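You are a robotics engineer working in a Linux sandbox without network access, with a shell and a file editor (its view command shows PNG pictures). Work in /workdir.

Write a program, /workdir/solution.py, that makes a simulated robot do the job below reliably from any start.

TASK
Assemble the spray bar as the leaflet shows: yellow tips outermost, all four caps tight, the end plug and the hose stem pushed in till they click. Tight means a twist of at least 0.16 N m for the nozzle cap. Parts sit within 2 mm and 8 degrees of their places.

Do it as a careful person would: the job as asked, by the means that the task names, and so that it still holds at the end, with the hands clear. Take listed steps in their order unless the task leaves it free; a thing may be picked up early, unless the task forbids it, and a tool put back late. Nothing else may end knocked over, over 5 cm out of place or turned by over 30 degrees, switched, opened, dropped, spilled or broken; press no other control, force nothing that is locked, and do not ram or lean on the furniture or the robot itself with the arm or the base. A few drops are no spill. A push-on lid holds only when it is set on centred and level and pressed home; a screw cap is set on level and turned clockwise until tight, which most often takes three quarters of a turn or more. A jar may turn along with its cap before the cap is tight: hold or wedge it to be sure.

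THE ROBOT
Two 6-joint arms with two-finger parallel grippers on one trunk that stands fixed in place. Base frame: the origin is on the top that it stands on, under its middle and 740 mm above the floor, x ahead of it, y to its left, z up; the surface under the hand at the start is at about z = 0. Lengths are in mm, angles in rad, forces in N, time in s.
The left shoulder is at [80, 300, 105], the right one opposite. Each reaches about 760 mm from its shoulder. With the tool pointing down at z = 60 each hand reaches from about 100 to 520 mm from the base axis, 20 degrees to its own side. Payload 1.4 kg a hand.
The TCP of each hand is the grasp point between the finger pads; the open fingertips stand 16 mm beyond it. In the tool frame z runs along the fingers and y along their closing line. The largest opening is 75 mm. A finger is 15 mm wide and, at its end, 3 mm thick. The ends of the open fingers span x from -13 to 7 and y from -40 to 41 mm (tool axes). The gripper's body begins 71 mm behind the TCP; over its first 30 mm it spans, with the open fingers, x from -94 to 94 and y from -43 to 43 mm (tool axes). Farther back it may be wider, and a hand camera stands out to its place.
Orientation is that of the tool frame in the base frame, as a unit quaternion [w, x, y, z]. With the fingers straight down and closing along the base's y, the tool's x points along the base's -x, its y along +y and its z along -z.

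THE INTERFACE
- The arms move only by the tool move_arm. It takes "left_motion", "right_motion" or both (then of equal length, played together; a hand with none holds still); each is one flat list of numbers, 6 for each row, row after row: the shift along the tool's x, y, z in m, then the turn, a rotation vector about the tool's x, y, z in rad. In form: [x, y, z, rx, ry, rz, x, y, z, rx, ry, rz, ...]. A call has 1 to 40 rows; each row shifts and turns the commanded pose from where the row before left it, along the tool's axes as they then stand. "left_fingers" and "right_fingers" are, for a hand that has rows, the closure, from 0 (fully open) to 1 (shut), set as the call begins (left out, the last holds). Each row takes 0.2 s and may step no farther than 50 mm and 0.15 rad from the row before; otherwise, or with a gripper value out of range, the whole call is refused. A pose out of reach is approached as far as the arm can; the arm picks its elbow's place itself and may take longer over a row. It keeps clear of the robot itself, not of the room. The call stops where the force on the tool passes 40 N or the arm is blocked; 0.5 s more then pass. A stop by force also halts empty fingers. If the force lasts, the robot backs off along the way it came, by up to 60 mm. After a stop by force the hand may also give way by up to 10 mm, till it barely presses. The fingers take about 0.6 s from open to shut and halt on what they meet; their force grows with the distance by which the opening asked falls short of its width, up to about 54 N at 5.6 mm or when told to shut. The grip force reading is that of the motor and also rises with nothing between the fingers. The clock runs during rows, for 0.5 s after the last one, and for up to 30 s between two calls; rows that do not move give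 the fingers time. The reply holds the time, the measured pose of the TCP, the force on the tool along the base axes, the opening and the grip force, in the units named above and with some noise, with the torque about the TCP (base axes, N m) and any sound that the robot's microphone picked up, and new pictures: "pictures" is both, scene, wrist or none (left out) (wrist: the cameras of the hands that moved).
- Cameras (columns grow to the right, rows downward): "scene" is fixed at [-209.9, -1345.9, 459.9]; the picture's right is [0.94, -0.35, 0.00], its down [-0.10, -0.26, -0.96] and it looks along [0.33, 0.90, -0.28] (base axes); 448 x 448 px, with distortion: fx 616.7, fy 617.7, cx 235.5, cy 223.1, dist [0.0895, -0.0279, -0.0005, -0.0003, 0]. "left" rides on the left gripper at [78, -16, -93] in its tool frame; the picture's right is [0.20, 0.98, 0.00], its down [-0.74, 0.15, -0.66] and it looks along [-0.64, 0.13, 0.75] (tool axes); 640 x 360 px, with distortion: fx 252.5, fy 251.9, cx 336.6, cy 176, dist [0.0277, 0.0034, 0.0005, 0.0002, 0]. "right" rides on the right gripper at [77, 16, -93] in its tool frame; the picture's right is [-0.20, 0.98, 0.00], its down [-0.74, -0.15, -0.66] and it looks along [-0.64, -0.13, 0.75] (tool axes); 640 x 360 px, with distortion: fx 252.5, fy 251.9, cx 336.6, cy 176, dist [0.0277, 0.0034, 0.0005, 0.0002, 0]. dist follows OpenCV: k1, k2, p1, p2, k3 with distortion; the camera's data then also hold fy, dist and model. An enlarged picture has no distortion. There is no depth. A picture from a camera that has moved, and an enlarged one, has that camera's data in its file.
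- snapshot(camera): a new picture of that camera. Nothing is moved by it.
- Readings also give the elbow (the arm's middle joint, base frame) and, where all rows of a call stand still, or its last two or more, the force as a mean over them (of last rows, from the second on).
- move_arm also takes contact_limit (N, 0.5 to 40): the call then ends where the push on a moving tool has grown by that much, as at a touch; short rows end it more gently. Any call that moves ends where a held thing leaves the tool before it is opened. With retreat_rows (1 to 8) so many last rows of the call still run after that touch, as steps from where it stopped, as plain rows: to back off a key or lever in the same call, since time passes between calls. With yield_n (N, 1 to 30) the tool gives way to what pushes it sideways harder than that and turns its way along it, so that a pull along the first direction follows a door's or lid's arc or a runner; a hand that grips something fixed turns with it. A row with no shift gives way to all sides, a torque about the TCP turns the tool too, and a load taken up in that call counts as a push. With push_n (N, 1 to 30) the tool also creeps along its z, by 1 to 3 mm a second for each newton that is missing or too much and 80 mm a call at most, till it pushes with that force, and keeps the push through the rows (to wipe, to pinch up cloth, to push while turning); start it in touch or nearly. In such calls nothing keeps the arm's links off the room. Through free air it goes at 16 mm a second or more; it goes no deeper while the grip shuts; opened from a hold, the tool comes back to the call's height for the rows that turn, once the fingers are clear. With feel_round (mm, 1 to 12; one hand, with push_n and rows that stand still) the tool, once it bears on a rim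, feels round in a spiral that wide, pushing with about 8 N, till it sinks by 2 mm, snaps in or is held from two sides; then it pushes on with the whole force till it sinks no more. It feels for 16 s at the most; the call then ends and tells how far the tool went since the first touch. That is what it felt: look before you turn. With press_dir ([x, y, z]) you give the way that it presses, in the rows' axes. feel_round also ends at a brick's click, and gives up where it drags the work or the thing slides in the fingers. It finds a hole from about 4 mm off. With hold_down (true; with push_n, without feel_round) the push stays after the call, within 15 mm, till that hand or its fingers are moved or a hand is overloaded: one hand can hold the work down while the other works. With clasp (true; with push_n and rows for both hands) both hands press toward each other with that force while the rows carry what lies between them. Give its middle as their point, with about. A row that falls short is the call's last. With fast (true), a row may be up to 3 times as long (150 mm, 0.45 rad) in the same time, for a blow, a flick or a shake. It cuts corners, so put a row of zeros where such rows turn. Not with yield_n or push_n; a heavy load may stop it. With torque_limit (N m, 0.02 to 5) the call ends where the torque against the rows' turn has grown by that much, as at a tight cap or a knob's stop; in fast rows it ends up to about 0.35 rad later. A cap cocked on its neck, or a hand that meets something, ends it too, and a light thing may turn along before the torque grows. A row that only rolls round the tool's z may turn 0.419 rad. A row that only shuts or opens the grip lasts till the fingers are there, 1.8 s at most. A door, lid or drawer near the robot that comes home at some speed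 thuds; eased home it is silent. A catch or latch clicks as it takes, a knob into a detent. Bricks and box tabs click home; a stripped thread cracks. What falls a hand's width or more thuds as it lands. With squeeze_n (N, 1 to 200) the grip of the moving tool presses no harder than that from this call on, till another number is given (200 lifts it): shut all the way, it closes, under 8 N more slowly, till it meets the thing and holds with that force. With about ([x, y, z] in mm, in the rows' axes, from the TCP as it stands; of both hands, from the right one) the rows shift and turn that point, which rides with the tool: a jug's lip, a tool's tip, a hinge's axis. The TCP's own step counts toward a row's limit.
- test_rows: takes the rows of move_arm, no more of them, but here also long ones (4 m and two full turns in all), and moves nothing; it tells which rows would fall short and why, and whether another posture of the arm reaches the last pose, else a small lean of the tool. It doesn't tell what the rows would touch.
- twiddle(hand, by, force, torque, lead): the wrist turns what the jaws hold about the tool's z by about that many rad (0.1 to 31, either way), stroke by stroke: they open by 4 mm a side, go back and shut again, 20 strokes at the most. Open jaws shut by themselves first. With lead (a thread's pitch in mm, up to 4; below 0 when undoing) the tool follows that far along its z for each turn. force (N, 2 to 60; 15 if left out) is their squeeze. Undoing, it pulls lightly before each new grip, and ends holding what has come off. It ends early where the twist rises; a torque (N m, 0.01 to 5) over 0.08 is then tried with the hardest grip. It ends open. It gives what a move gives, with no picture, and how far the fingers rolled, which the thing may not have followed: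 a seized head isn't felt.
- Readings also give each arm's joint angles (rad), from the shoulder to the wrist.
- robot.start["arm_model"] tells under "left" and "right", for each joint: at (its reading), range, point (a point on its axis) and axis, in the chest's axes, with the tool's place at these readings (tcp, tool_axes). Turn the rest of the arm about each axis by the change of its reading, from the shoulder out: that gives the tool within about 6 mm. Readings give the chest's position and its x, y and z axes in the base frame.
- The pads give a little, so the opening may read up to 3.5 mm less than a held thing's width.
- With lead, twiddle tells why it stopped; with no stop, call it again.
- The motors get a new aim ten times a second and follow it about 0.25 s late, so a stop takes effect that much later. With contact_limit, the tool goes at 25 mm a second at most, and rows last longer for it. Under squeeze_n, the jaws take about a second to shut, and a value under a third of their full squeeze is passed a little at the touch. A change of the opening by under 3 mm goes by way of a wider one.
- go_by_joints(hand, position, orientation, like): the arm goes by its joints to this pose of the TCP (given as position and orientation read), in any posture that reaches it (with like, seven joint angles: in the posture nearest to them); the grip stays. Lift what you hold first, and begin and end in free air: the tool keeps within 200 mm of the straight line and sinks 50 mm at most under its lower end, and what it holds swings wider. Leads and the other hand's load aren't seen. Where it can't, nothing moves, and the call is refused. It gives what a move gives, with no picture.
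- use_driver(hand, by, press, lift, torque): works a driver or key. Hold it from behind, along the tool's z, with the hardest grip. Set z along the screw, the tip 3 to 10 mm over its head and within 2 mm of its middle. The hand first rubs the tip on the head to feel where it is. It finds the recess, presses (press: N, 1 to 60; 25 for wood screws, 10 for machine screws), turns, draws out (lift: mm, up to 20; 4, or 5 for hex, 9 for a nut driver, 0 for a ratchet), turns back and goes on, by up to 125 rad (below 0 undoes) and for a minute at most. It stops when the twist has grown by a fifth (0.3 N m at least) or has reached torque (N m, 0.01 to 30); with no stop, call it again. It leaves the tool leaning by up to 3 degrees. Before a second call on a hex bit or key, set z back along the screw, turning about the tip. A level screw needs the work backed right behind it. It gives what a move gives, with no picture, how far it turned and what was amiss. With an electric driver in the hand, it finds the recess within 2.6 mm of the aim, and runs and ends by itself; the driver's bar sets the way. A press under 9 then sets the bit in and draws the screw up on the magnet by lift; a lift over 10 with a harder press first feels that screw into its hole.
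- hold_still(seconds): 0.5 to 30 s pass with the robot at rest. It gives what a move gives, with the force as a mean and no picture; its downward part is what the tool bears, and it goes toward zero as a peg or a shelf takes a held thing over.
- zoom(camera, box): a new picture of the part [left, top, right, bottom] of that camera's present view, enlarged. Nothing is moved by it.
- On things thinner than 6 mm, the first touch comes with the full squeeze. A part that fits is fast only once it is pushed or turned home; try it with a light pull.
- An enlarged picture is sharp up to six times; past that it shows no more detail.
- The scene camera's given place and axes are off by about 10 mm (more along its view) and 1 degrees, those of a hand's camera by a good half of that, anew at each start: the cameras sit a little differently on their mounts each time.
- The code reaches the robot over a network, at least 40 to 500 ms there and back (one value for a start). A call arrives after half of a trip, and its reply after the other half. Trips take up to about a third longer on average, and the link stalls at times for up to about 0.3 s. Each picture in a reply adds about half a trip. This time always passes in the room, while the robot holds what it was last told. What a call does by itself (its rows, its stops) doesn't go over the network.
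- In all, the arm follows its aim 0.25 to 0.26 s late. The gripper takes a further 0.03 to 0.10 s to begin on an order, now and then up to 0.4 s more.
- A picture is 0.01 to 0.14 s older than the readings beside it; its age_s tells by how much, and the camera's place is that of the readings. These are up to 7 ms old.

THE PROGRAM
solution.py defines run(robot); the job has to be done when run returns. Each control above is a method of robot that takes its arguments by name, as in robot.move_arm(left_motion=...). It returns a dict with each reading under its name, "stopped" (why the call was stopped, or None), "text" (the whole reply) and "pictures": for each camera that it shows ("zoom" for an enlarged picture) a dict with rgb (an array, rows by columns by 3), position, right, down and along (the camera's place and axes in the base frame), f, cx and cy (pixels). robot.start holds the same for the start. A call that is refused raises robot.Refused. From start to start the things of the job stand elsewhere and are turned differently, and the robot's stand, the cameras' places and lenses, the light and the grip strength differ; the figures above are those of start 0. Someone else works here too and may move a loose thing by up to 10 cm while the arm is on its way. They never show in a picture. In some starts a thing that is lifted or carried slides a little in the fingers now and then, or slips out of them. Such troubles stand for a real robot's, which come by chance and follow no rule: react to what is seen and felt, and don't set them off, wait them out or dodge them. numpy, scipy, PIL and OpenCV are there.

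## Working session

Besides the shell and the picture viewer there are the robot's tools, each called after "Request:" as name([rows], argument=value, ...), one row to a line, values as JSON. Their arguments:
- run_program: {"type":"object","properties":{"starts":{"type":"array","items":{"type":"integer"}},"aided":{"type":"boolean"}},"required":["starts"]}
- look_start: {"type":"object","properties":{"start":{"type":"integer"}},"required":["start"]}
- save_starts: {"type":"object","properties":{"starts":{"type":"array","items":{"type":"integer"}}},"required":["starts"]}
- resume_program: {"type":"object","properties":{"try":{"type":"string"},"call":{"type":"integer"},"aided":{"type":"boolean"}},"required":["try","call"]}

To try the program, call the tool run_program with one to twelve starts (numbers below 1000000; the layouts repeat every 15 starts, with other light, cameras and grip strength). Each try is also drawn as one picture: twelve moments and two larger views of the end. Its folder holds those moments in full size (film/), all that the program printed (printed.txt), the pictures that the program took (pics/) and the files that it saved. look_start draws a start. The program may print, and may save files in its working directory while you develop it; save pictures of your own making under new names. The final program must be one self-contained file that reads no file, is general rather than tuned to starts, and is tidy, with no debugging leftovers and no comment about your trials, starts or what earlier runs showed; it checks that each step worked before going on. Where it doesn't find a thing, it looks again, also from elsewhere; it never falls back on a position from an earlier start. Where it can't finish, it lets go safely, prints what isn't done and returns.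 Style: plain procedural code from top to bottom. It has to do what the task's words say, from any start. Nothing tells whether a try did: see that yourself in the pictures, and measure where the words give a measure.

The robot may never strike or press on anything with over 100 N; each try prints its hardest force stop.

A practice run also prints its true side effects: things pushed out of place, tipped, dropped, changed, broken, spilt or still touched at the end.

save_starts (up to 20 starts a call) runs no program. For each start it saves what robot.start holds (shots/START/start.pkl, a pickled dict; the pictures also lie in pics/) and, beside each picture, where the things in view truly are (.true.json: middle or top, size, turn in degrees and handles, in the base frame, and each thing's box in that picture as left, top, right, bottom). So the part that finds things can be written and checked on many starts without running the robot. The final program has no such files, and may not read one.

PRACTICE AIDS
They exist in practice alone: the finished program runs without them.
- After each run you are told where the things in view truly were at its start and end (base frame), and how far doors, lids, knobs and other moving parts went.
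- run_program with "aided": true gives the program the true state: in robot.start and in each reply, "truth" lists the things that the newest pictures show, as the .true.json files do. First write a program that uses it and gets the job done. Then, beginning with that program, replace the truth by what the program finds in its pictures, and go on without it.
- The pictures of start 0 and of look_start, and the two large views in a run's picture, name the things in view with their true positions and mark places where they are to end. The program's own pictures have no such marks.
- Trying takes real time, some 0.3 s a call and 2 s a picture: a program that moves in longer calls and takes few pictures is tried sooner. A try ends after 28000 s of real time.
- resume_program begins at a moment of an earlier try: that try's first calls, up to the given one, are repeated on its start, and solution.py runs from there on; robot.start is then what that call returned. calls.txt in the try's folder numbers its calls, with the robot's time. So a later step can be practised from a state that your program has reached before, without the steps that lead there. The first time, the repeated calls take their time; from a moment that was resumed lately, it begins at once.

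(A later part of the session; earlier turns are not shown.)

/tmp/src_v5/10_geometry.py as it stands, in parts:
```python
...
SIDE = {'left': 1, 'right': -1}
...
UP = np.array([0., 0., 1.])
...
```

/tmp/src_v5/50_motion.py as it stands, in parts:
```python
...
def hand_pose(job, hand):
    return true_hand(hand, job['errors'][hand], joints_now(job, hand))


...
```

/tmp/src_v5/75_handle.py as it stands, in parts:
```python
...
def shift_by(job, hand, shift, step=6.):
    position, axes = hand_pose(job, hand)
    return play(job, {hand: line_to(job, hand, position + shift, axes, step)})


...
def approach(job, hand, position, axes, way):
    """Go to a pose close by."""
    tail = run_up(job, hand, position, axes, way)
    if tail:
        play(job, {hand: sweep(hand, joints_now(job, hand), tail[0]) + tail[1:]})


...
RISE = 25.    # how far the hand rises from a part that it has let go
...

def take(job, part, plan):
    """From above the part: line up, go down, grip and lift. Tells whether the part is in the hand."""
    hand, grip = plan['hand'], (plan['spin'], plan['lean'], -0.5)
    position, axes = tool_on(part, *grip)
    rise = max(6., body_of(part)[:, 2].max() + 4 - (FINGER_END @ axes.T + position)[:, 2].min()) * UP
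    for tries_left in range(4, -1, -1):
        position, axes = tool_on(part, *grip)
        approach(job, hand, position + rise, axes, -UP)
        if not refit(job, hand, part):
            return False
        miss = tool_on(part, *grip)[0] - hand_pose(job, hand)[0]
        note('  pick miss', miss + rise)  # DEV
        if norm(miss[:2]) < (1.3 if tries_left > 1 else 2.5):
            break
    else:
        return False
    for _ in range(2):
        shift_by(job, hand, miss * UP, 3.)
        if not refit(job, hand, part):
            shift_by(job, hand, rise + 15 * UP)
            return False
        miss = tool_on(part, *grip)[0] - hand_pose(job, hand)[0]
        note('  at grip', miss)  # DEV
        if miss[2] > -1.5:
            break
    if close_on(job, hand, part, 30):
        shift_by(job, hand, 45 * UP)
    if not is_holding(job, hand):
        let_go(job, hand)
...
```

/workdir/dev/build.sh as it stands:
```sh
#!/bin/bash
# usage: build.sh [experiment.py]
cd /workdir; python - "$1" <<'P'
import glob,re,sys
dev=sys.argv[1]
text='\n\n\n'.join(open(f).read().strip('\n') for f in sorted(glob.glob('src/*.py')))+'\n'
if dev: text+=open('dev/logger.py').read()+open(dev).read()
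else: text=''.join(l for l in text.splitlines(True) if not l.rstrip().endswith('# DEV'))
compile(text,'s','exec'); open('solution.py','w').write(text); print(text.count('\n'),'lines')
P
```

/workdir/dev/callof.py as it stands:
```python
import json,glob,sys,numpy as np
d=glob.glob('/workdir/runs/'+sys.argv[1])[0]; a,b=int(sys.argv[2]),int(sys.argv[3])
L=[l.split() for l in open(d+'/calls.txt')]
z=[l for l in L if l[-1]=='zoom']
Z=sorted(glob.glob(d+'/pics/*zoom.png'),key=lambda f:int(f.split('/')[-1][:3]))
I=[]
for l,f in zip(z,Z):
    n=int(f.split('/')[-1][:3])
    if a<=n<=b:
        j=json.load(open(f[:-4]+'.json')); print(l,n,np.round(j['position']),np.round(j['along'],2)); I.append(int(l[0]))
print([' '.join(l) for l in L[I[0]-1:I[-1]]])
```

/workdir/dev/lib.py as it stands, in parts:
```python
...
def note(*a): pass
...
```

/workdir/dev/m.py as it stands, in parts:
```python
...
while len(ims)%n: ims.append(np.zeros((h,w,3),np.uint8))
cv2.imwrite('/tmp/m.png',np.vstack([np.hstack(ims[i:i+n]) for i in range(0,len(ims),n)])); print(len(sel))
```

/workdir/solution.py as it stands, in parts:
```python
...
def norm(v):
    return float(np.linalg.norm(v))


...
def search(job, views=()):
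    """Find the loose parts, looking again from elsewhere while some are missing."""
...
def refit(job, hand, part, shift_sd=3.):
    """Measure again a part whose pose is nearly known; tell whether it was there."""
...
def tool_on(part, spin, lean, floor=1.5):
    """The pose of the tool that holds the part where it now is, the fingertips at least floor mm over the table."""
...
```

View /tmp/m_ends.png

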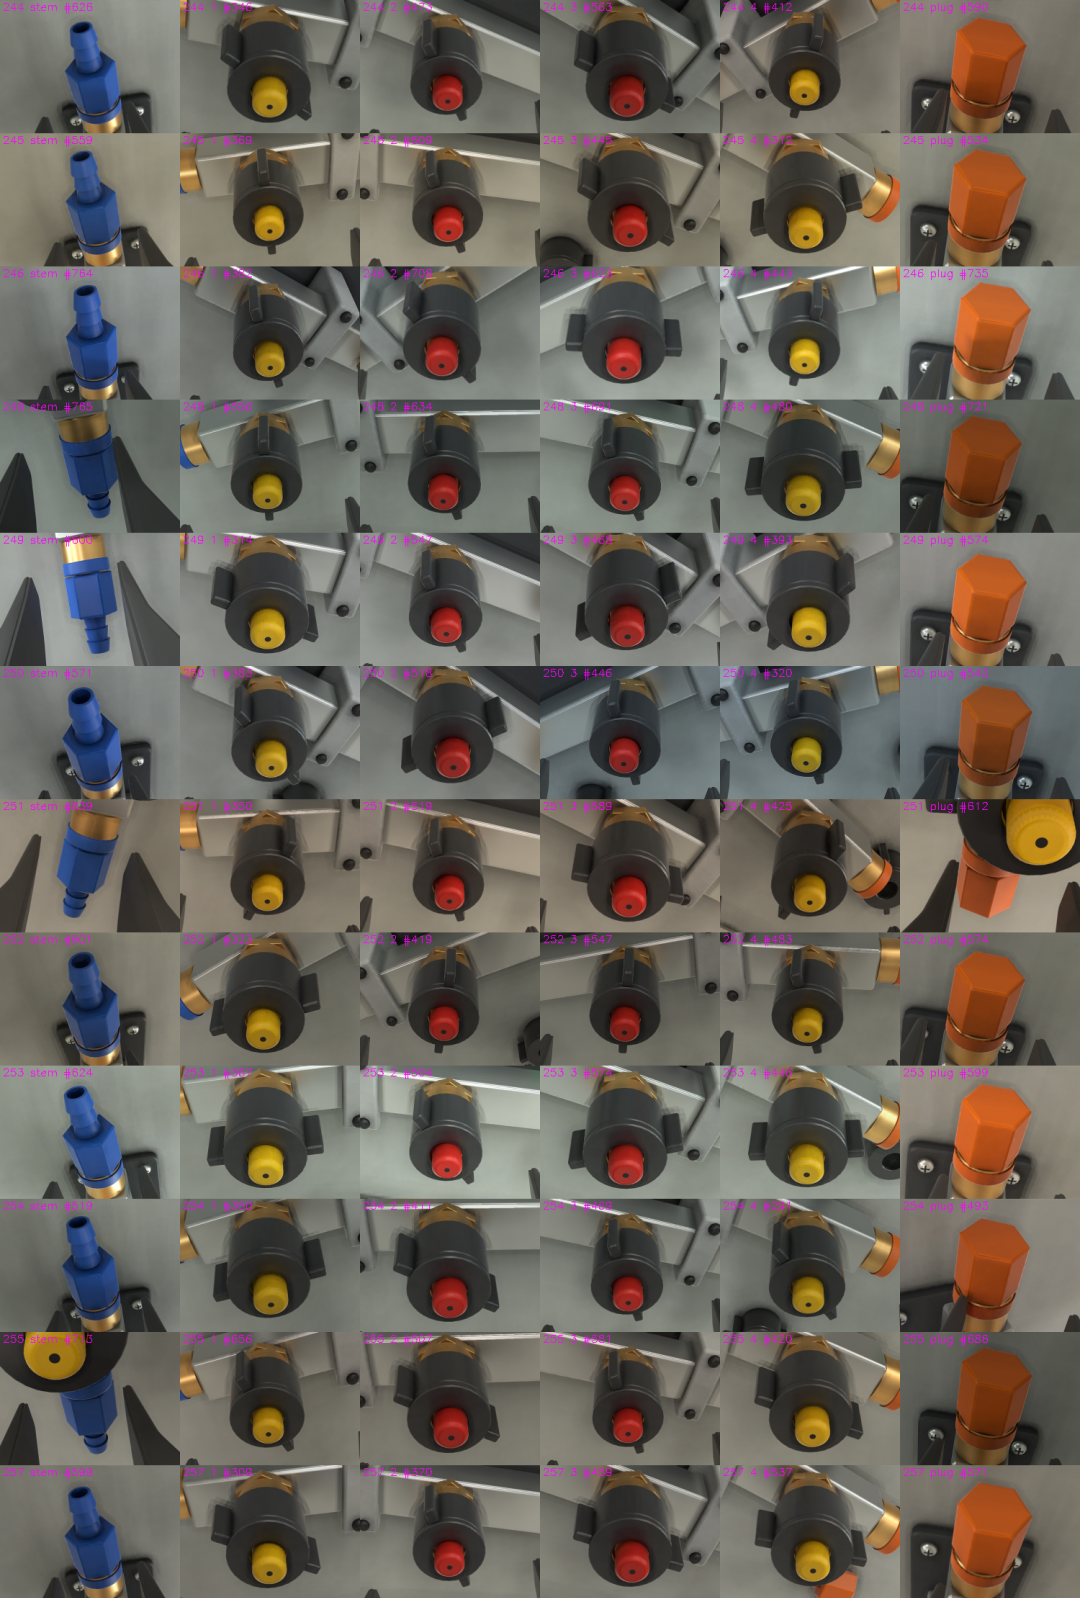

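View /tmp/m_again.png

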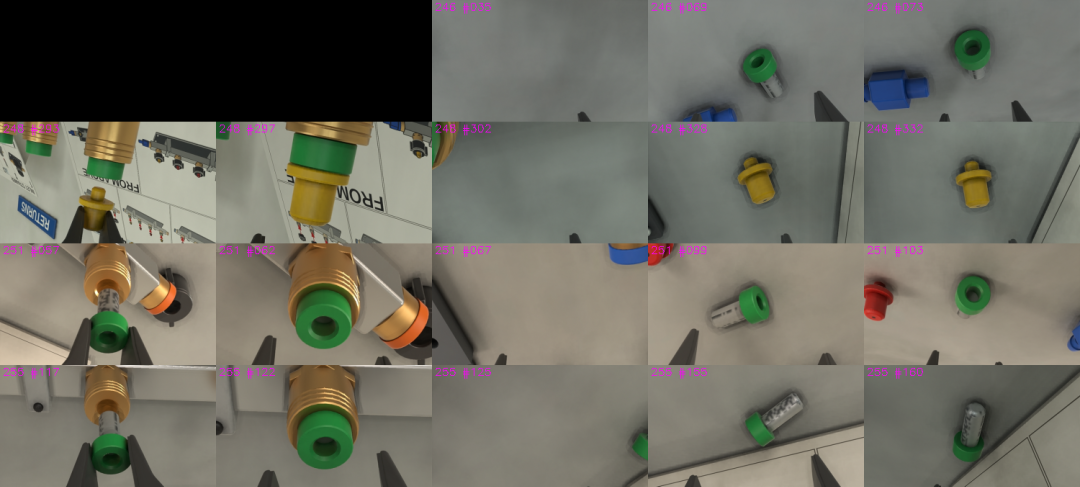

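View /tmp/m_seq.png

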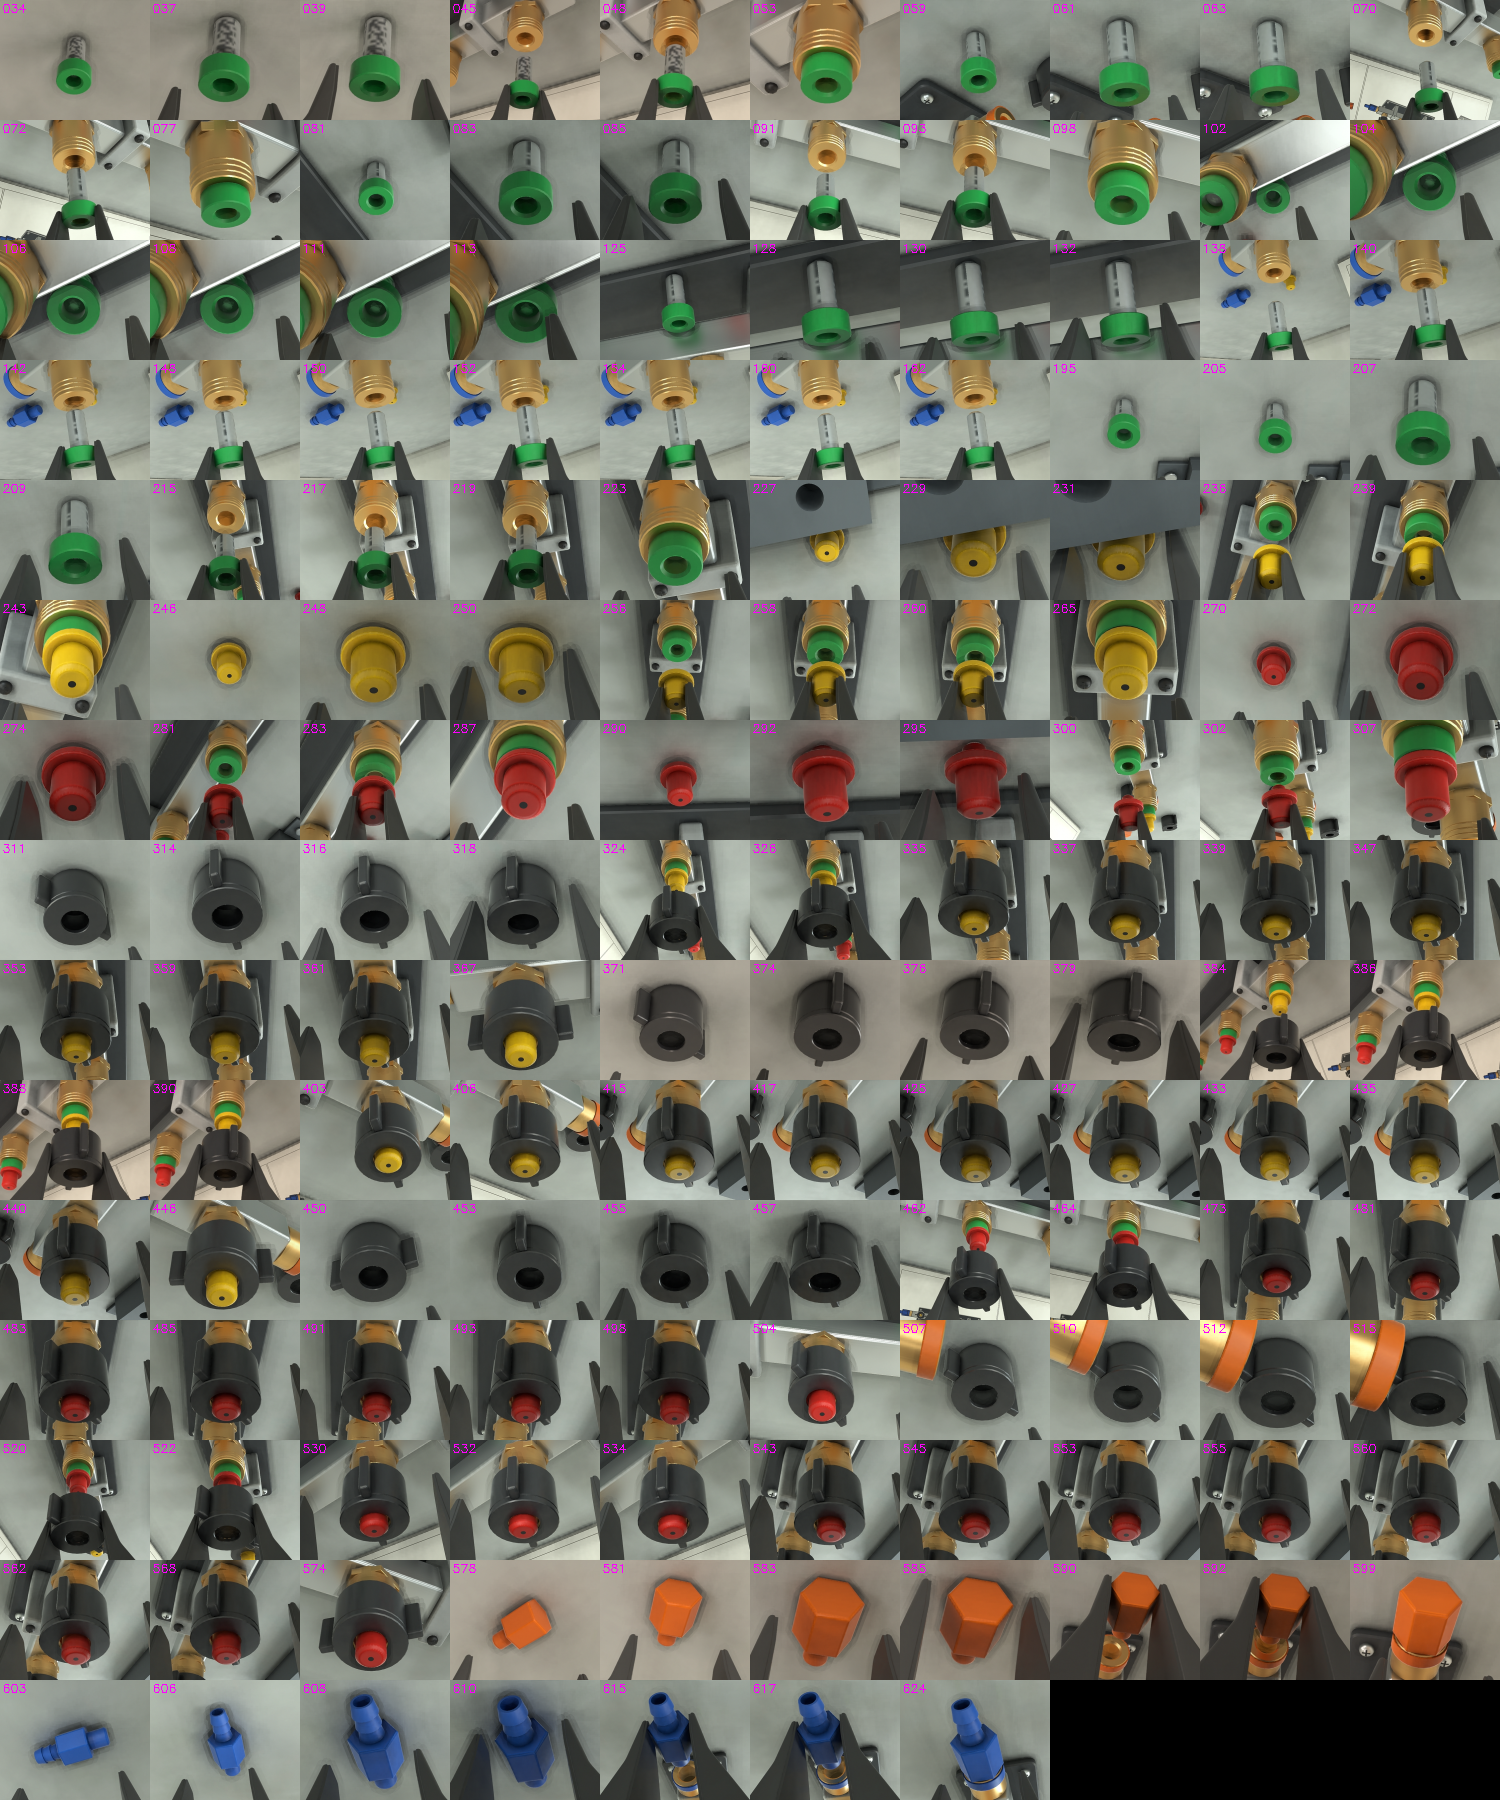

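```bash
cd /workdir && python dev/callof.py 069_start253 132 195
```

```text
['105', '218.6', 's', 'zoom'] 132 [ 196. -104.   75.] [ 0.95 -0.19 -0.24]
['110', '228.8', 's', 'zoom'] 138 [ 247. -197.  165.] [ 0.73 -0.64 -0.24]
['112', '231.9', 's', 'zoom'] 140 [ 247. -195.  143.] [ 0.74 -0.64 -0.21]
['114', '234.8', 's', 'zoom'] 142 [ 246. -197.  146.] [ 0.74 -0.64 -0.21]
['119', '246.3', 's', 'zoom'] 148 [ 246. -197.  147.] [ 0.74 -0.64 -0.21]
['121', '249.2', 's', 'zoom'] 150 [ 245. -196.  148.] [ 0.74 -0.64 -0.21]
['123', '252.2', 's', 'zoom'] 152 [ 245. -194.  144.] [ 0.74 -0.64 -0.21]
['125', '255.1', 's', 'zoom'] 154 [ 246. -195.  145.] [ 0.74 -0.64 -0.21]
['130', '266.7', 's', 'zoom'] 160 [ 247. -196.  149.] [ 0.74 -0.64 -0.2 ]
['132', '269.6', 's', 'zoom'] 162 [ 247. -197.  147.] [ 0.74 -0.64 -0.21]
['162', '305.1', 's', 'zoom'] 195 [  70. -425.  166.] [ 0.76 -0.02 -0.65]
['105 218.6 s zoom', '106 220.5 s move_arm', '107 223.4 s move_arm', '108 223.7 s test_rows', '109 228.6 s move_arm', '110 228.8 s zoom', '111 231.7 s move_arm', '112 231.9 s zoom', '113 234.6 s move_arm', '114 234.8 s zoom', '115 238.8 s move_arm', '116 240.6 s move_arm', '117 243.9 s move_arm', '118 246.2 s move_arm', '119 246.3 s zoom', '120 249.1 s move_arm', '121 249.2 s zoom', '122 252.0 s move_arm', '123 252.2 s zoom', '124 254.9 s move_arm', '125 255.1 s zoom', '126 259.1 s move_arm', '127 261.0 s move_arm', '128 264.2 s move_arm', '129 266.5 s move_arm', '130 266.7 s zoom', '131 269.4 s move_arm', '132 269.6 s zoom', '133 273.8 s move_arm', '134 275.6 s move_arm', '135 279.1 s move_arm', '136 281.4 s move_arm', '137 283.3 s move_arm', '138 283.6 s test_rows', '139 288.8 s move_arm', '140 291.3 s move_arm', '141 293.4 s move_arm', '142 294.8 s move_arm', '143 297.5 s move_arm', '144 297.8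 s test_rows', '145 298.0 s test_rows', '146 298.2 s test_rows', '147 298.4 s test_rows', '148 298.7 s test_rows', '149 299.1 s test_rows', '150 299.3 s test_rows', '151 299.5 s test_rows', '152 299.7 s test_rows', '153 300.0 s test_rows', '154 300.2 s test_rows', '155 300.5 s test_rows', '156 300.7 s test_rows', '157 300.9 s test_rows', '158 301.1 s test_rows', '159 301.4 s test_rows', '160 301.6 s test_rows', '161 304.9 s move_arm', '162 305.1 s zoom']
```

```bash
cd /workdir && cat > dev/x_a.py <<'P'

def state(job, tag):
    job['robot'].zoom(camera='right', box=[200,90,480,250])
    print(tag, hand_pose(job,'right')[0]-job['p0'], job['reply']['right_force'], (job['reply']['stopped'] or '')[:70], [(t['name'][-6:], t['centre'], t['tilt']) for t in job['robot'].truth if abs(t['centre'][1]+277)<35 and abs(t['centre'][0]-340)<35])
_new_job=new_job
def new_job(robot):
    robot.start=dict(robot.start,pictures={h:robot.snapshot(camera=h)['pictures'][h] for h in SIDE})
    return _new_job(robot)
def main(job):
    hand='right'; job['p0']=hand_pose(job,hand)[0]; state(job,'start')
    for d in (15,8,8,20):
        shift_by(job,hand,-d*UP,2.5); state(job,d)
P
dev/build.sh dev/x_a.py
```

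```text
2337 lines
```

Request:
resume_program(try="069_start253", call=114, aided=true)

```text
start 253: the program ran to its end; ended at 247 s after 11 calls; force stops 2, the hardest at 42 N; side effects: sb filter1 is still touched; picture: runs/070_start253/film.png
truly, at the start (base frame, mm): spray tip middle [250.0, 34.0, 11.0], turned 143.0 degrees; tip filter middle [318.0, -131.0, 21.0], turned -137.0 degrees; spray tip middle [283.0, -90.0, 11.0], turned 69.0 degrees; tip filter middle [280.0, -203.0, 15.0], turned -91.0 degrees; spray tip middle [165.0, -345.0, 11.0], turned -158.0 degrees; tip filter middle [313.0, 11.0, 15.0], turned 157.0 degrees; spray tip middle [441.0, -335.0, 11.0], turned 58.0 degrees; nozzle cap middle [320.0, 151.0, 11.0], turned 48.0 degrees; nozzle cap middle [369.0, 31.0, 11.0], turned -109.0 degrees; nozzle cap middle [278.0, -397.0, 11.0], turned -99.0 degrees; nozzle cap middle [127.0, -531.0, 11.0], turned 147.0 degrees; end plug middle [416.0, 160.0, 10.0], turned -79.0 degrees; hose stem middle [413.0, -416.0, 10.0], turned 135.0 degrees; spray bar leaflet middle [579.0, -75.0, 133.0], turned -94.0 degrees
truly, at the end (base frame, mm): tip filter middle [340.0, -43.0, 69.0], turned 66.0 degrees; spray tip middle [250.0, 34.0, 11.0], turned 143.0 degrees; tip filter middle [340.0, -277.0, 74.0], turned -174.0 degrees; spray tip middle [283.0, -90.0, 11.0], turned 69.0 degrees; tip filter middle [340.0, -199.0, 69.0], turned -136.0 degrees; spray tip middle [165.0, -345.0, 11.0], turned -158.0 degrees; tip filter middle [340.0, -121.0, 69.0], turned -177.0 degrees; spray tip middle [441.0, -335.0, 11.0], turned 58.0 degrees; nozzle cap middle [320.0, 151.0, 11.0], turned 48.0 degrees; nozzle cap middle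 [369.0, 31.0, 11.0], turned -109.0 degrees; nozzle cap middle [278.0, -397.0, 11.0], turned -99.0 degrees; nozzle cap middle [127.0, -531.0, 11.0], turned 147.0 degrees; end plug middle [416.0, 160.0, 10.0], turned -79.0 degrees; hose stem middle [413.0, -416.0, 10.0], turned 135.0 degrees; spray bar leaflet middle [579.0, -75.0, 133.0], turned -94.0 degrees
start [0. 0. 0.] [-0.9, 0.1, 0.9]  [('filter', [338.0, -277.0, 97.0], 1)]
15 [  0.8   0.3 -14.1] [-0.3, -0.5, 0.1]  [('filter', [340.0, -277.0, 83.0], 1)]
8 [  1.    0.6 -22.3] [0.5, -0.1, 0.3]  [('filter', [340.0, -277.0, 75.0], 1)]
8 [  0.7   0.2 -23.6] [-1.8, 0.5, 6.1]  [('filter', [340.0, -277.0, 74.0], 1)]
20 [  0.1  -0.2 -27.2] [-7.6, 2.4, 19.7]  [('filter', [340.0, -277.0, 74.0], 3)]
```

```bash
cd /workdir && cp /tmp/final_v5.py solution.py; python - <<'P'
import glob,re,numpy as np,collections
D=collections.defaultdict(list)
for f in glob.glob('/workdir/runs/0[3-6]*/notes.txt'):
    L=open(f).read().splitlines(); kind=None; seq=[]
    for l in L:
        if 'PLAN' in l: kind=l.split('PLAN')[1].split()[0]
        m=re.search(r'set in (\S+) \[(.*?)\] \[(.*?)\]',l)
        if m: seq.append((float(m[1]),np.linalg.norm([float(x) for x in m[3].split(',')])))
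        elif seq and '>>' not in l: D[kind].append(seq); seq=[]
for k,v in D.items():
    ok=[s for s in v if s[-1][0]<=3]
    print(k,len(v),'first left',np.percentile([s[0][0] for s in ok],[0,50,90,100]).round(1),'force',np.percentile([s[0][1] for s in ok],[50,90,100]).round(1))
    for s in v:
        if s[0][0]>3: print('   ',[(a,round(float(b),1)) for a,b in s])
P
```

```text
green 84 first left [-1.3  0.1  1.2  2.1] force [2.6 4.5 6.5]
yellow 46 first left [-0.5  0.4  0.8  1.3] force [2.9 4.2 4.9]
    [(5.6, 3.9), (5.0, 7.5)]
    [(4.5, 3.6)]
    [(6.1, 1.0)]
    [(4.6, 4.1)]
    [(5.2, 4.7)]
    [(4.4, 2.1)]
    [(4.4, 3.6)]
red 40 first left [-1.2  0.4  1.5  4.6] force [3.3 4.6 5.4]
    [(3.7, 4.1), (-0.3, 6.1)]
    [(3.8, 4.7), (-0.2, 4.1)]
    [(4.1, 2.9), (0.0, 4.3)]
    [(4.6, 5.3), (3.8, 5.9), (-0.3, 6.7)]
black 75 first left [-2.  -0.1  1.9  5. ] force [2.1 3.9 6.3]
    [(4.2, 4.0), (4.0, 6.9)]
    [(5.0, 6.3), (1.2, 8.0), (1.1, 10.8)]
    [(7.3, 5.0), (6.8, 11.0)]
    [(3.6, 4.2), (3.5, 6.4)]
```

```bash
cd /workdir && python dev/callof.py 069_start253 98 128; sed -n 1,30p runs/069_start253/calls.txt | tr '\n' ';'; echo; sed -n 1,30p runs/068_start238/calls.txt | tr '\n' ';'; python - <<'P'
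import glob,cv2,numpy as np
d='/workdir/runs/069_start253'
ims=[]
for n in (102,104,106,108,111,113):
    f=glob.glob(f'{d}/pics/{n}_zoom.png')
    if not f: f=glob.glob(f'{d}/pics/{n+1}_zoom.png')
    im=cv2.imread(f[0]); im=cv2.resize(im,(448,252),interpolation=cv2.INTER_AREA)
    cv2.putText(im,f[0].split('/')[-1],(2,14),0,0.5,(255,0,255),1); ims.append(im)
top=np.vstack([np.hstack(ims[i:i+3]) for i in (0,3)])
f=cv2.imread(d+'/film/04_183s.png'); f=cv2.resize(f,(504*f.shape[1]//f.shape[0],504))
cv2.imwrite('/tmp/m.png',np.hstack([top,f]))
P
```

```text
['75', '175.0', 's', 'zoom'] 98 [ 248. -223.  190.] [ 0.75  0.2  -0.63]
['78', '182.9', 's', 'zoom'] 102 [ 361. -170.  201.] [-0.36  0.32 -0.88]
['80', '186.1', 's', 'zoom'] 104 [ 356. -170.  198.] [-0.32  0.32 -0.89]
['82', '188.3', 's', 'zoom'] 106 [ 354. -174.  203.] [-0.32  0.3  -0.9 ]
['84', '191.4', 's', 'zoom'] 108 [ 355. -173.  197.] [-0.33  0.3  -0.89]
['86', '193.1', 's', 'zoom'] 111 [ 355. -174.  198.] [-0.33  0.27 -0.9 ]
['88', '196.2', 's', 'zoom'] 113 [ 361. -167.  173.] [-0.38  0.34 -0.86]
['99', '211.2', 's', 'zoom'] 125 [ 196. -105.  114.] [ 0.95 -0.19 -0.25]
['101', '214.1', 's', 'zoom'] 128 [ 197. -104.   90.] [ 0.95 -0.19 -0.24]
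['75 175.0 s zoom', '76 176.1 s test_rows', '77 182.8 s move_arm', '78 182.9 s zoom', '79 186.0 s move_arm', '80 186.1 s zoom', '81 188.2 s move_arm', '82 188.3 s zoom', '83 191.2 s move_arm', '84 191.4 s zoom', '85 193.0 s move_arm', '86 193.1 s zoom', '87 196.1 s move_arm', '88 196.2 s zoom', '89 197.7 s test_rows', '90 198.1 s test_rows', '91 198.3 s test_rows', '92 198.6 s test_rows', '93 200.7 s test_rows', '94 201.0 s test_rows', '95 201.3 s test_rows', '96 201.5 s test_rows', '97 203.2 s test_rows', '98 211.0 s move_arm', '99 211.2 s zoom', '100 214.0 s move_arm', '101 214.1 s zoom']
1 1.6 s move_arm;2 8.1 s move_arm;3 11.6 s move_arm;4 14.1 s move_arm;5 17.0 s move_arm;6 21.1 s move_arm;7 24.6 s move_arm;8 27.7 s move_arm;9 30.2 s move_arm;10 34.3 s move_arm;11 40.4 s move_arm;12 43.9 s move_arm;13 46.4 s move_arm;14 49.3 s move_arm;15 53.4 s move_arm;16 56.9 s move_arm;17 60.0 s move_arm;18 62.5 s move_arm;19 66.6 s move_arm;20 71.5 s move_arm;21 73.9 s test_rows;22 78.3 s move_arm;23 78.5 s zoom;24 81.2 s move_arm;25 81.4 s zoom;26 83.6 s move_arm;27 83.7 s zoom;28 85.7 s move_arm;29 88.6 s move_arm;30 88.8 s test_rows;
1 1.6 s move_arm;2 8.0 s move_arm;3 11.3 s move_arm;4 13.7 s move_arm;5 16.4 s move_arm;6 20.4 s move_arm;7 23.8 s move_arm;8 26.7 s move_arm;9 29.1 s move_arm;10 33.0 s move_arm;11 39.0 s move_arm;12 42.3 s move_arm;13 44.6 s move_arm;14 47.4 s move_arm;15 51.3 s move_arm;16 54.7 s move_arm;17 57.7 s move_arm;18 60.0 s move_arm;19 64.0 s move_arm;20 68.7 s move_arm;21 70.9 s test_rows;22 75.3 s move_arm;23 75.4 s zoom;24 78.0 s move_arm;25 78.0 s zoom;26 80.1 s move_arm;27 80.2 s zoom;28 82.1 s move_arm;29 84.9 s move_arm;30 85.0 s test_rows;
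```

View /tmp/m.png

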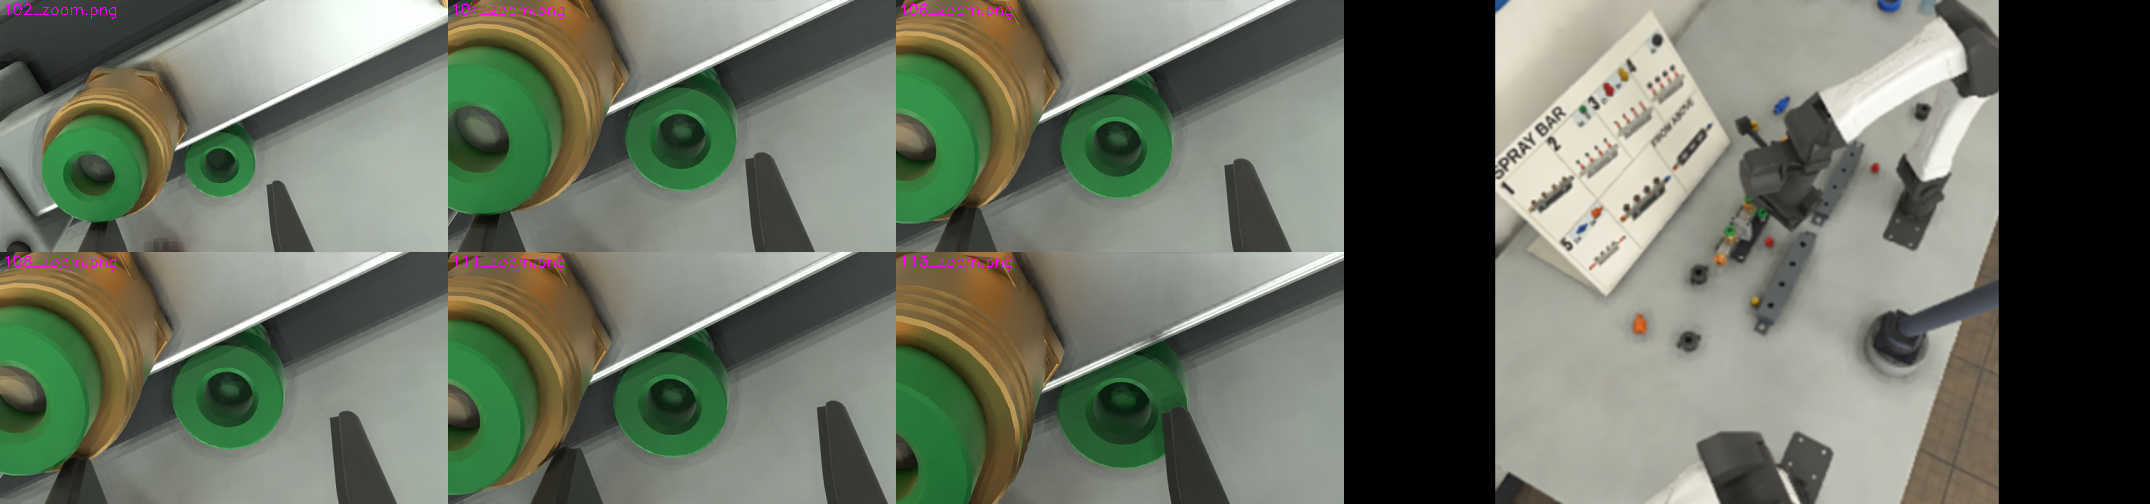

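```bash
cd /workdir && sed -n 1,135p src/70_plan.py; grep -n "def hand_balls" -A22 src/55_room.py; grep -n "def room" -A22 src/55_room.py
```

```text
# ---------------------------------------------------------------- planning a grip
# A grip is the pose of the tool in the part's frame: a spin about the part's axis and a lean about the closing line.
# A goal is the pose that a part is to take, the way out of it, and how far along that way the part enters.
# least is the smallest gap to other things that a plan may leave.

# Where along the part the fingers hold it, its width there, and how far toward its leading end they may reach.
HOLD = {'filter': (26., 17.5, 23.), 'ring': (26., 17.5, -9.), 'tip': (15., 12., 11.), 'flange': (7.4, 17.5, -9.),
        'cap': (13., 30., 6.), 'plug': (24., 23., 16.), 'stem': (24., 23., 16.)}
FINGER_END = np.array([(5.4, 0, 16), (-6.3, 0, 16), (-13.8, 0, 6)])    # its corners, in the tool's frame
SPINS = np.arange(24) * np.pi / 12
USUAL_LEAN = 0.15
NEARLY_SHUT = 3.    # the opening with which the fingers push a part
BETWEEN_ARMS = np.array([200., 0., 0.])


def hold_of(part, lean):
    """Fingers that lean far hold a filter right across its ring, a tip by its flange; this only serves to move it."""
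    if part['kind'] == 'filter' and abs(lean) > 0.6:
        return 'ring'
    return 'flange' if part['kind'] == 'tip' and not -0.75 < lean < 1.6 else part['kind']


def tool_on(part, spin, lean, floor=1.5):
    """The pose of the tool that holds the part where it now is, the fingertips at least floor mm over the table."""
    along, width, limit = HOLD[hold_of(part, lean)]
    axes = tool_axes(spin, lean)
    position = along * UP - axes @ [0., 0., 11.]
    if part['kind'] == 'tip' and abs(lean) < 0.65:
        # Fingertips that met the flange short of its middle would shoot the tip away.
        position, limit = position + 3 * axes[:, 2], limit + 0.8
    position += UP * max(0., limit - (FINGER_END @ axes.T + position)[:, 2].min())
    position, axes = part['position'] + part['axes'] @ position, part['axes'] @ axes
    corners = np.vstack([FINGER_END + [0, side * (width / 2 + 6), 0] for side in (-1, 1)])
    return position + UP * max(0., ground_under(part) + floor - (corners @ axes.T + position)[:, 2].min()), axes


def in_hand_for(part, spin, lean):
    return relative(tool_on(part, spin, lean), (part['position'], part['axes'] @ rot_z(spin)))


def wing_angle(part, spin):
    """How far a grip is turned from the one that has a cap's wings midway between the fingers."""
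    return abs(wrap(spin, np.pi)) if part['kind'] == 'cap' and part['known'] else 0.


def opening_for(part, spin, lean):
    return max(HOLD[hold_of(part, lean)][1], 42 * np.sin(wing_angle(part, spin) + 0.1)) + 12.


def grip_cost(part, spin, lean):
    """What speaks against a grip in itself: a cap's wings in the way, or a hold with the very fingertips."""
    position, axes = in_hand_for(part, spin, lean)
    depth = 16 - (position + HOLD[hold_of(part, lean)][0] * axes[:, 2])[2]
    wings = np.interp(wing_angle(part, spin), (0, 0.55, 0.8, 1.3, HALF), (0, 0.55, 6, 6, 4))
    return wings + 0.6 * max(0., 4 - depth) ** 2 * (not is_upright(part))


def clears_body(job, hand, path):
    """Whether the robot's body and its other arm leave this arm room along these joint angles."""
    rows = rows_along(hand, path[:-1:len(path) // 35 + 1] + path[-1:])
    return 'would meet' not in job['robot'].test_rows(**{hand + '_motion': rows.ravel().tolist()})['text']


def is_allowed(job, hand, position, axes):
    """Whether the hand may take a pose; close to the robot's body only the robot can tell."""
    if position[0] > 125 and norm((position - arm_foot(hand))[:2]) > 190:
        return True
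    park(job, OTHER[hand])
    q = joints_for(job, hand, position, axes)
    if clears_body(job, hand, way_to(job, hand, q, 0.)):
        return True
    job['refused'][hand].append(q)
    return False


def column_cost(job, solids, hand, poses, balls, least):
    """What speaks against taking the tool through these poses; infinite if it is out of reach or too tight."""
    if (balls[:, :3] @ poses[0][1][2] + poses[0][0][2] - 1.36 * balls[:, 3]).min() < -3:
        return np.inf
    path, gap, above_table = [], np.inf, [column[1:] for column in solids]
    for position, axes in poses:
        path.append(joints_for(job, hand, position, axes, 0.035))
        if path[-1] is None:
            return np.inf
    if any(np.abs(path[0] - q).max() < 0.08 for q in job['refused'][hand]):
        return np.inf
    for q in path:
        gap = min(gap, arm_clearance(job, above_table, hand, q, balls))
        if gap < least:
            return np.inf
    room_left = min(np.minimum(q - JOINT_LOW, JOINT_HIGH - q).min() for q in path)
    bend = min(q[2] for q in path) - STRAIGHT
    return 4 * np.exp(-gap / 3) + np.exp(-gap / 12) + np.exp(-room_left / 0.06) + 8 * np.exp(-bend / 0.2)


def misses_near(job, point):
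    return [axes for place, axes in job['misses'] if norm((place - point)[:2]) < 25]


def sight_cost(job, solids, hand, pose, point):
    """What speaks against looking at a point from this pose: things in the way, and failures from there before."""
    camera = pose[0] + pose[1] @ CAMERA_PLACE[hand]
    line = point + np.outer(np.arange(14, 110, 6), unit(camera - point))
    failures = sum(np.exp(-norm(turn_vector(axes.T @ pose[1])) / 0.5) for axes in misses_near(job, point))
    gap = distances(solids, line).min()
    return 2 * max(0., 1 - gap / 7) + 1.5 * max(0., -gap) + 3 * failures


def best_pick(job, solids, hand, part, lean, least):
    """The cost and spin of the best grip with that lean."""
    options = []
    for spin in SPINS:
        axes = part['axes'] @ tool_axes(spin, lean)
        if axes[2, 2] > -0.6 or abs(axes[2, 1]) > 0.52:
            continue
        position = tool_on(part, spin, lean)[0] - min(0., ground_under(part)) * UP
        column = [(position + rise * UP, axes) for rise in (0, 12, 25, 45)]
        cost = column_cost(job, solids, hand, column, hand_balls(hand, opening_for(part, spin, lean)), least)
        if cost < np.inf:
            cost += 3 * abs(axes[2, 1]) + grip_cost(part, spin, lean)
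            cost += sight_cost(job, solids, hand, (position + 15 * UP, axes), middle_of(part) + 4 * UP)
            options.append((cost, spin, column[0]))
    return next((option[:2] for option in sorted(options) if is_allowed(job, hand, *option[2])), (np.inf, 0.))


def setting_poses(goal, in_hand, spin):
    """The tool's poses from just short of the part's seat back to where it waits before going in."""
    return [holding_at(in_hand, goal['position'] + back * goal['out'], goal['axes'] @ rot_z(spin))
            for back in (2, goal['entry'] + 5, goal['entry'] + 18)]


def best_setting(job, solids, hand, kind, goal, in_hand, least):
    """The cost and spin of the best way to set a held part at its goal.
112:def hand_balls(hand, opening, held=None):
113-    """The hand, and what it holds, as balls in the tool's frame."""
114-    finger = FINGER_BALLS + [0, opening / 2, 0, 0]
115-    balls = [finger, finger * [1, -1, 1, 1], BODY_BALLS, [(86, -16 * SIDE[hand], -102, 27)]]
116-    if held:
117-        steps = np.arange(4, LENGTH[held['kind']], 7)[:, None]
118-        position, axes = held['in hand']
119-        balls.append(np.c_[position + steps * axes[:, 2], np.full(len(steps), 21. if held['kind'] == 'cap' else 11.)])
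120-    return np.vstack(balls)
121-
122-
123-def arm_clearance(job, solids, hand, q, balls):
124-    """The least gap round an arm at the joint angles q."""
125-    errors = job['errors'][hand]
126-    position, axes = true_hand(hand, errors, q)
127-    _, elbow, wrist, neck, _, _ = arm_chain(hand, q + errors[:6])
128-    across = rot_z(q[0]) @ rot_y(q[1] + q[2] + q[3])[:, 0]
129-    links = np.array([neck - 70 * across, neck, wrist, (2 * wrist + elbow) / 3, (wrist + 2 * elbow) / 3])
130-    return clearance(solids, np.vstack([np.c_[balls[:, :3] @ axes.T + position, balls[:, 3]],
131-                                        np.c_[links + errors[SHIFT], np.full(len(links), 42.)]]))
132-
133-
134-# Shoulder, elbow and wrist angles that carry the hand high over the table.
50:def room(job, without=None):
51-    """All solids but those of one part, the table first."""
52-    loose = [solid for part in job['parts'] if part is not without for solid in part_solids(part)]
53-    return as_arrays(fixed_solids(job) + loose)
54-
55-
56-def distances(solids, points):
57-    middle, axes, half, radius = solids
58-    over = np.abs((points[None] - middle[:, None]) @ axes) - half[:, None]
59-    flat = np.hypot(np.maximum(over[..., 0], 0), np.maximum(over[..., 1], 0)) - radius[:, None]
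60-    return np.hypot(np.maximum(flat, 0), np.maximum(over[..., 2], 0)) + np.minimum(np.maximum(flat, over[..., 2]), 0)
61-
62-
63-def clearance(solids, balls):
64-    """The least gap between the solids and these balls (x, y, z, radius)."""
65-    middle = balls[:, :3].mean(0)
66-    span = (np.linalg.norm(balls[:, :3] - middle, axis=1) + balls[:, 3]).max()
67-    near = distances(solids, middle[None])[:, 0] < span + 40
68-    return min(40., (distances([column[near] for column in solids], balls[:, :3]) - balls[:, 3]).min(initial=40.))
69-
70-
71-def hidden_by(view, solids, point):
72-    """The mask of those solids that stand on the camera's side of a point."""
```

```bash
cd /workdir && python - <<'P'
import glob,re,numpy as np
for key in ('pick miss','at grip'):
    v=[]
    for f in glob.glob('/workdir/runs/0[3-6]*/notes.txt'):
        for l in open(f):
            m=re.search(key+r' \[(.*?)\]',l)
            if m: v.append((float(m[1].split()[2]),f.split('/')[3],l.split()[0]))
    v.sort(); print(key,len(v),np.percentile([x[0] for x in v],[1,10,50,90,99]).round(1),v[:8])
P
python - <<'P'
exec(open('/workdir/dev/ed.py').read())
f='/workdir/src/75_handle.py'
t=open(f).read()
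t=t.replace('''def take(job, part, plan):''','''def is_held_up(job, hand, aim):
    """Whether something stopped the hand well above the point that it went down to; if so, it is lifted clear."""
    short = hand_pose(job, hand)[0][2] - aim[2]
    if short > 8:
        note('HELD UP', short, job['reply'][hand + '_force'])  # DEV
        shift_by(job, hand, (short + RISE) * UP)
    return short > 8


def take(job, part, plan):''')
t=t.replace('''        approach(job, hand, position + rise, axes, -UP)
        if not refit(job, hand, part):''','''        approach(job, hand, position + rise, axes, -UP)
        if is_held_up(job, hand, position + rise) or not refit(job, hand, part):''')
t=t.replace('''        shift_by(job, hand, miss * UP, 3.)
        if not refit''','''        shift_by(job, hand, miss * UP, 3.)
        if is_held_up(job, hand, tool_on(part, *grip)[0]):
            return False
        if not refit''')
open(f,'w').write(t)
P
dev/build.sh; diff /tmp/final_v5.py solution.py; awk 'length>120' solution.py; cp solution.py /tmp/final_v6.py; rm -rf /tmp/src_v6; cp -r src /tmp/src_v6
```

```text
pick miss 460 [-4.6 -1.5  0.   1.4  2.8] [(-7.4, '035_start109', '226'), (-6.4, '035_start110', '362'), (-5.3, '031_start37', '62'), (-5.0, '060_start232', '229'), (-4.6, '035_start107', '49'), (-4.6, '035_start109', '183'), (-4.6, '060_start232', '88'), (-4.4, '035_start113', '408')]
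at grip 401 [-3.4 -1.7 -0.3  0.8  1.6] [(-4.8, '032_start26', '30'), (-4.0, '032_start41', '30'), (-3.8, '030_start22', '72'), (-3.7, '035_start109', '185'), (-3.4, '031_start21', '34'), (-3.1, '038_start120', '252'), (-3.0, '035_start114', '50'), (-3.0, '038_start120', '254')]
2261 lines
1636a1637,1644
> def is_held_up(job, hand, aim):
>     """Whether something stopped the hand well above the point that it went down to; if so, it is lifted clear."""
>     short = hand_pose(job, hand)[0][2] - aim[2]
>     if short > 8:
>         shift_by(job, hand, (short + RISE) * UP)
>     return short > 8
> 
> 
1645c1653
<         if not refit(job, hand, part):
---
>         if is_held_up(job, hand, position + rise) or not refit(job, hand, part):
1653a1662,1663
>         if is_held_up(job, hand, tool_on(part, *grip)[0]):
>             return False
```

```bash
cd /workdir && python - <<'P'
t=open('dev/x_a.py').read()
t=t[:t.index('def main')].replace('+277','+125')+'''def main(job):
    hand='right'; position,axes=hand_pose(job,hand); job['p0']=position; state(job,'start')
    approach(job,hand,position-27*UP,axes,-UP); state(job,'approach')
    print(is_held_up(job,hand,position-27*UP)); state(job,'after')
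'''
open('dev/x_a.py','w').write(t)
P
dev/build.sh dev/x_a.py
```

```text
2348 lines
```

Request:
resume_program(try="069_start253", call=78, aided=true)

```text
start 253: the program ran to its end; ended at 190 s after 7 calls; force stops 0; side effects: none; picture: runs/071_start253/film.png
truly, at the start (base frame, mm): spray tip middle [250.0, 34.0, 11.0], turned 143.0 degrees; tip filter middle [318.0, -131.0, 21.0], turned -137.0 degrees; spray tip middle [283.0, -90.0, 11.0], turned 69.0 degrees; tip filter middle [280.0, -203.0, 15.0], turned -91.0 degrees; spray tip middle [165.0, -345.0, 11.0], turned -158.0 degrees; tip filter middle [313.0, 11.0, 15.0], turned 157.0 degrees; spray tip middle [441.0, -335.0, 11.0], turned 58.0 degrees; nozzle cap middle [320.0, 151.0, 11.0], turned 48.0 degrees; nozzle cap middle [369.0, 31.0, 11.0], turned -109.0 degrees; nozzle cap middle [278.0, -397.0, 11.0], turned -99.0 degrees; nozzle cap middle [127.0, -531.0, 11.0], turned 147.0 degrees; end plug middle [416.0, 160.0, 10.0], turned -79.0 degrees; hose stem middle [413.0, -416.0, 10.0], turned 135.0 degrees; spray bar leaflet middle [579.0, -75.0, 133.0], turned -94.0 degrees
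truly, at the end (base frame, mm): tip filter middle [340.0, -43.0, 69.0], turned 66.0 degrees; spray tip middle [250.0, 34.0, 11.0], turned 143.0 degrees; tip filter middle [318.0, -131.0, 21.0], turned -137.0 degrees; spray tip middle [283.0, -90.0, 11.0], turned 69.0 degrees; tip filter middle [340.0, -199.0, 69.0], turned -136.0 degrees; spray tip middle [165.0, -345.0, 11.0], turned -158.0 degrees; tip filter middle [340.0, -121.0, 69.0], turned -177.0 degrees; spray tip middle [441.0, -335.0, 11.0], turned 58.0 degrees; nozzle cap middle [320.0, 151.0, 11.0], turned 48.0 degrees; nozzle cap middle [369.0, 31.0, 11.0], turned -109.0 degrees; nozzle cap middle [127.0, -531.0, 11.0], turned 147.0 degrees; end plug middle [416.0, 160.0, 10.0], turned -79.0 degrees; hose stem middle [413.0, -416.0, 10.0], turned 135.0 degrees; spray bar leaflet middle [579.0, -75.0, 133.0], turned -94.0 degrees
start [0. 0. 0.] [-0.5, -0.2, 2.9]  [('filter', [318.0, -131.0, 21.0], 0), ('filter', [340.0, -121.0, 69.0], 0)]
approach [-0.6 -0.6 -2.7] [-8.8, -2.4, 18.2]  [('filter', [318.0, -131.0, 21.0], 0), ('filter', [340.0, -121.0, 69.0], 0)]
True
after [ 0.4 -0.7 16.2] [-1.5, -1.5, -0.6]  [('filter', [318.0, -131.0, 21.0], 0), ('filter', [340.0, -121.0, 69.0], 0)]
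```

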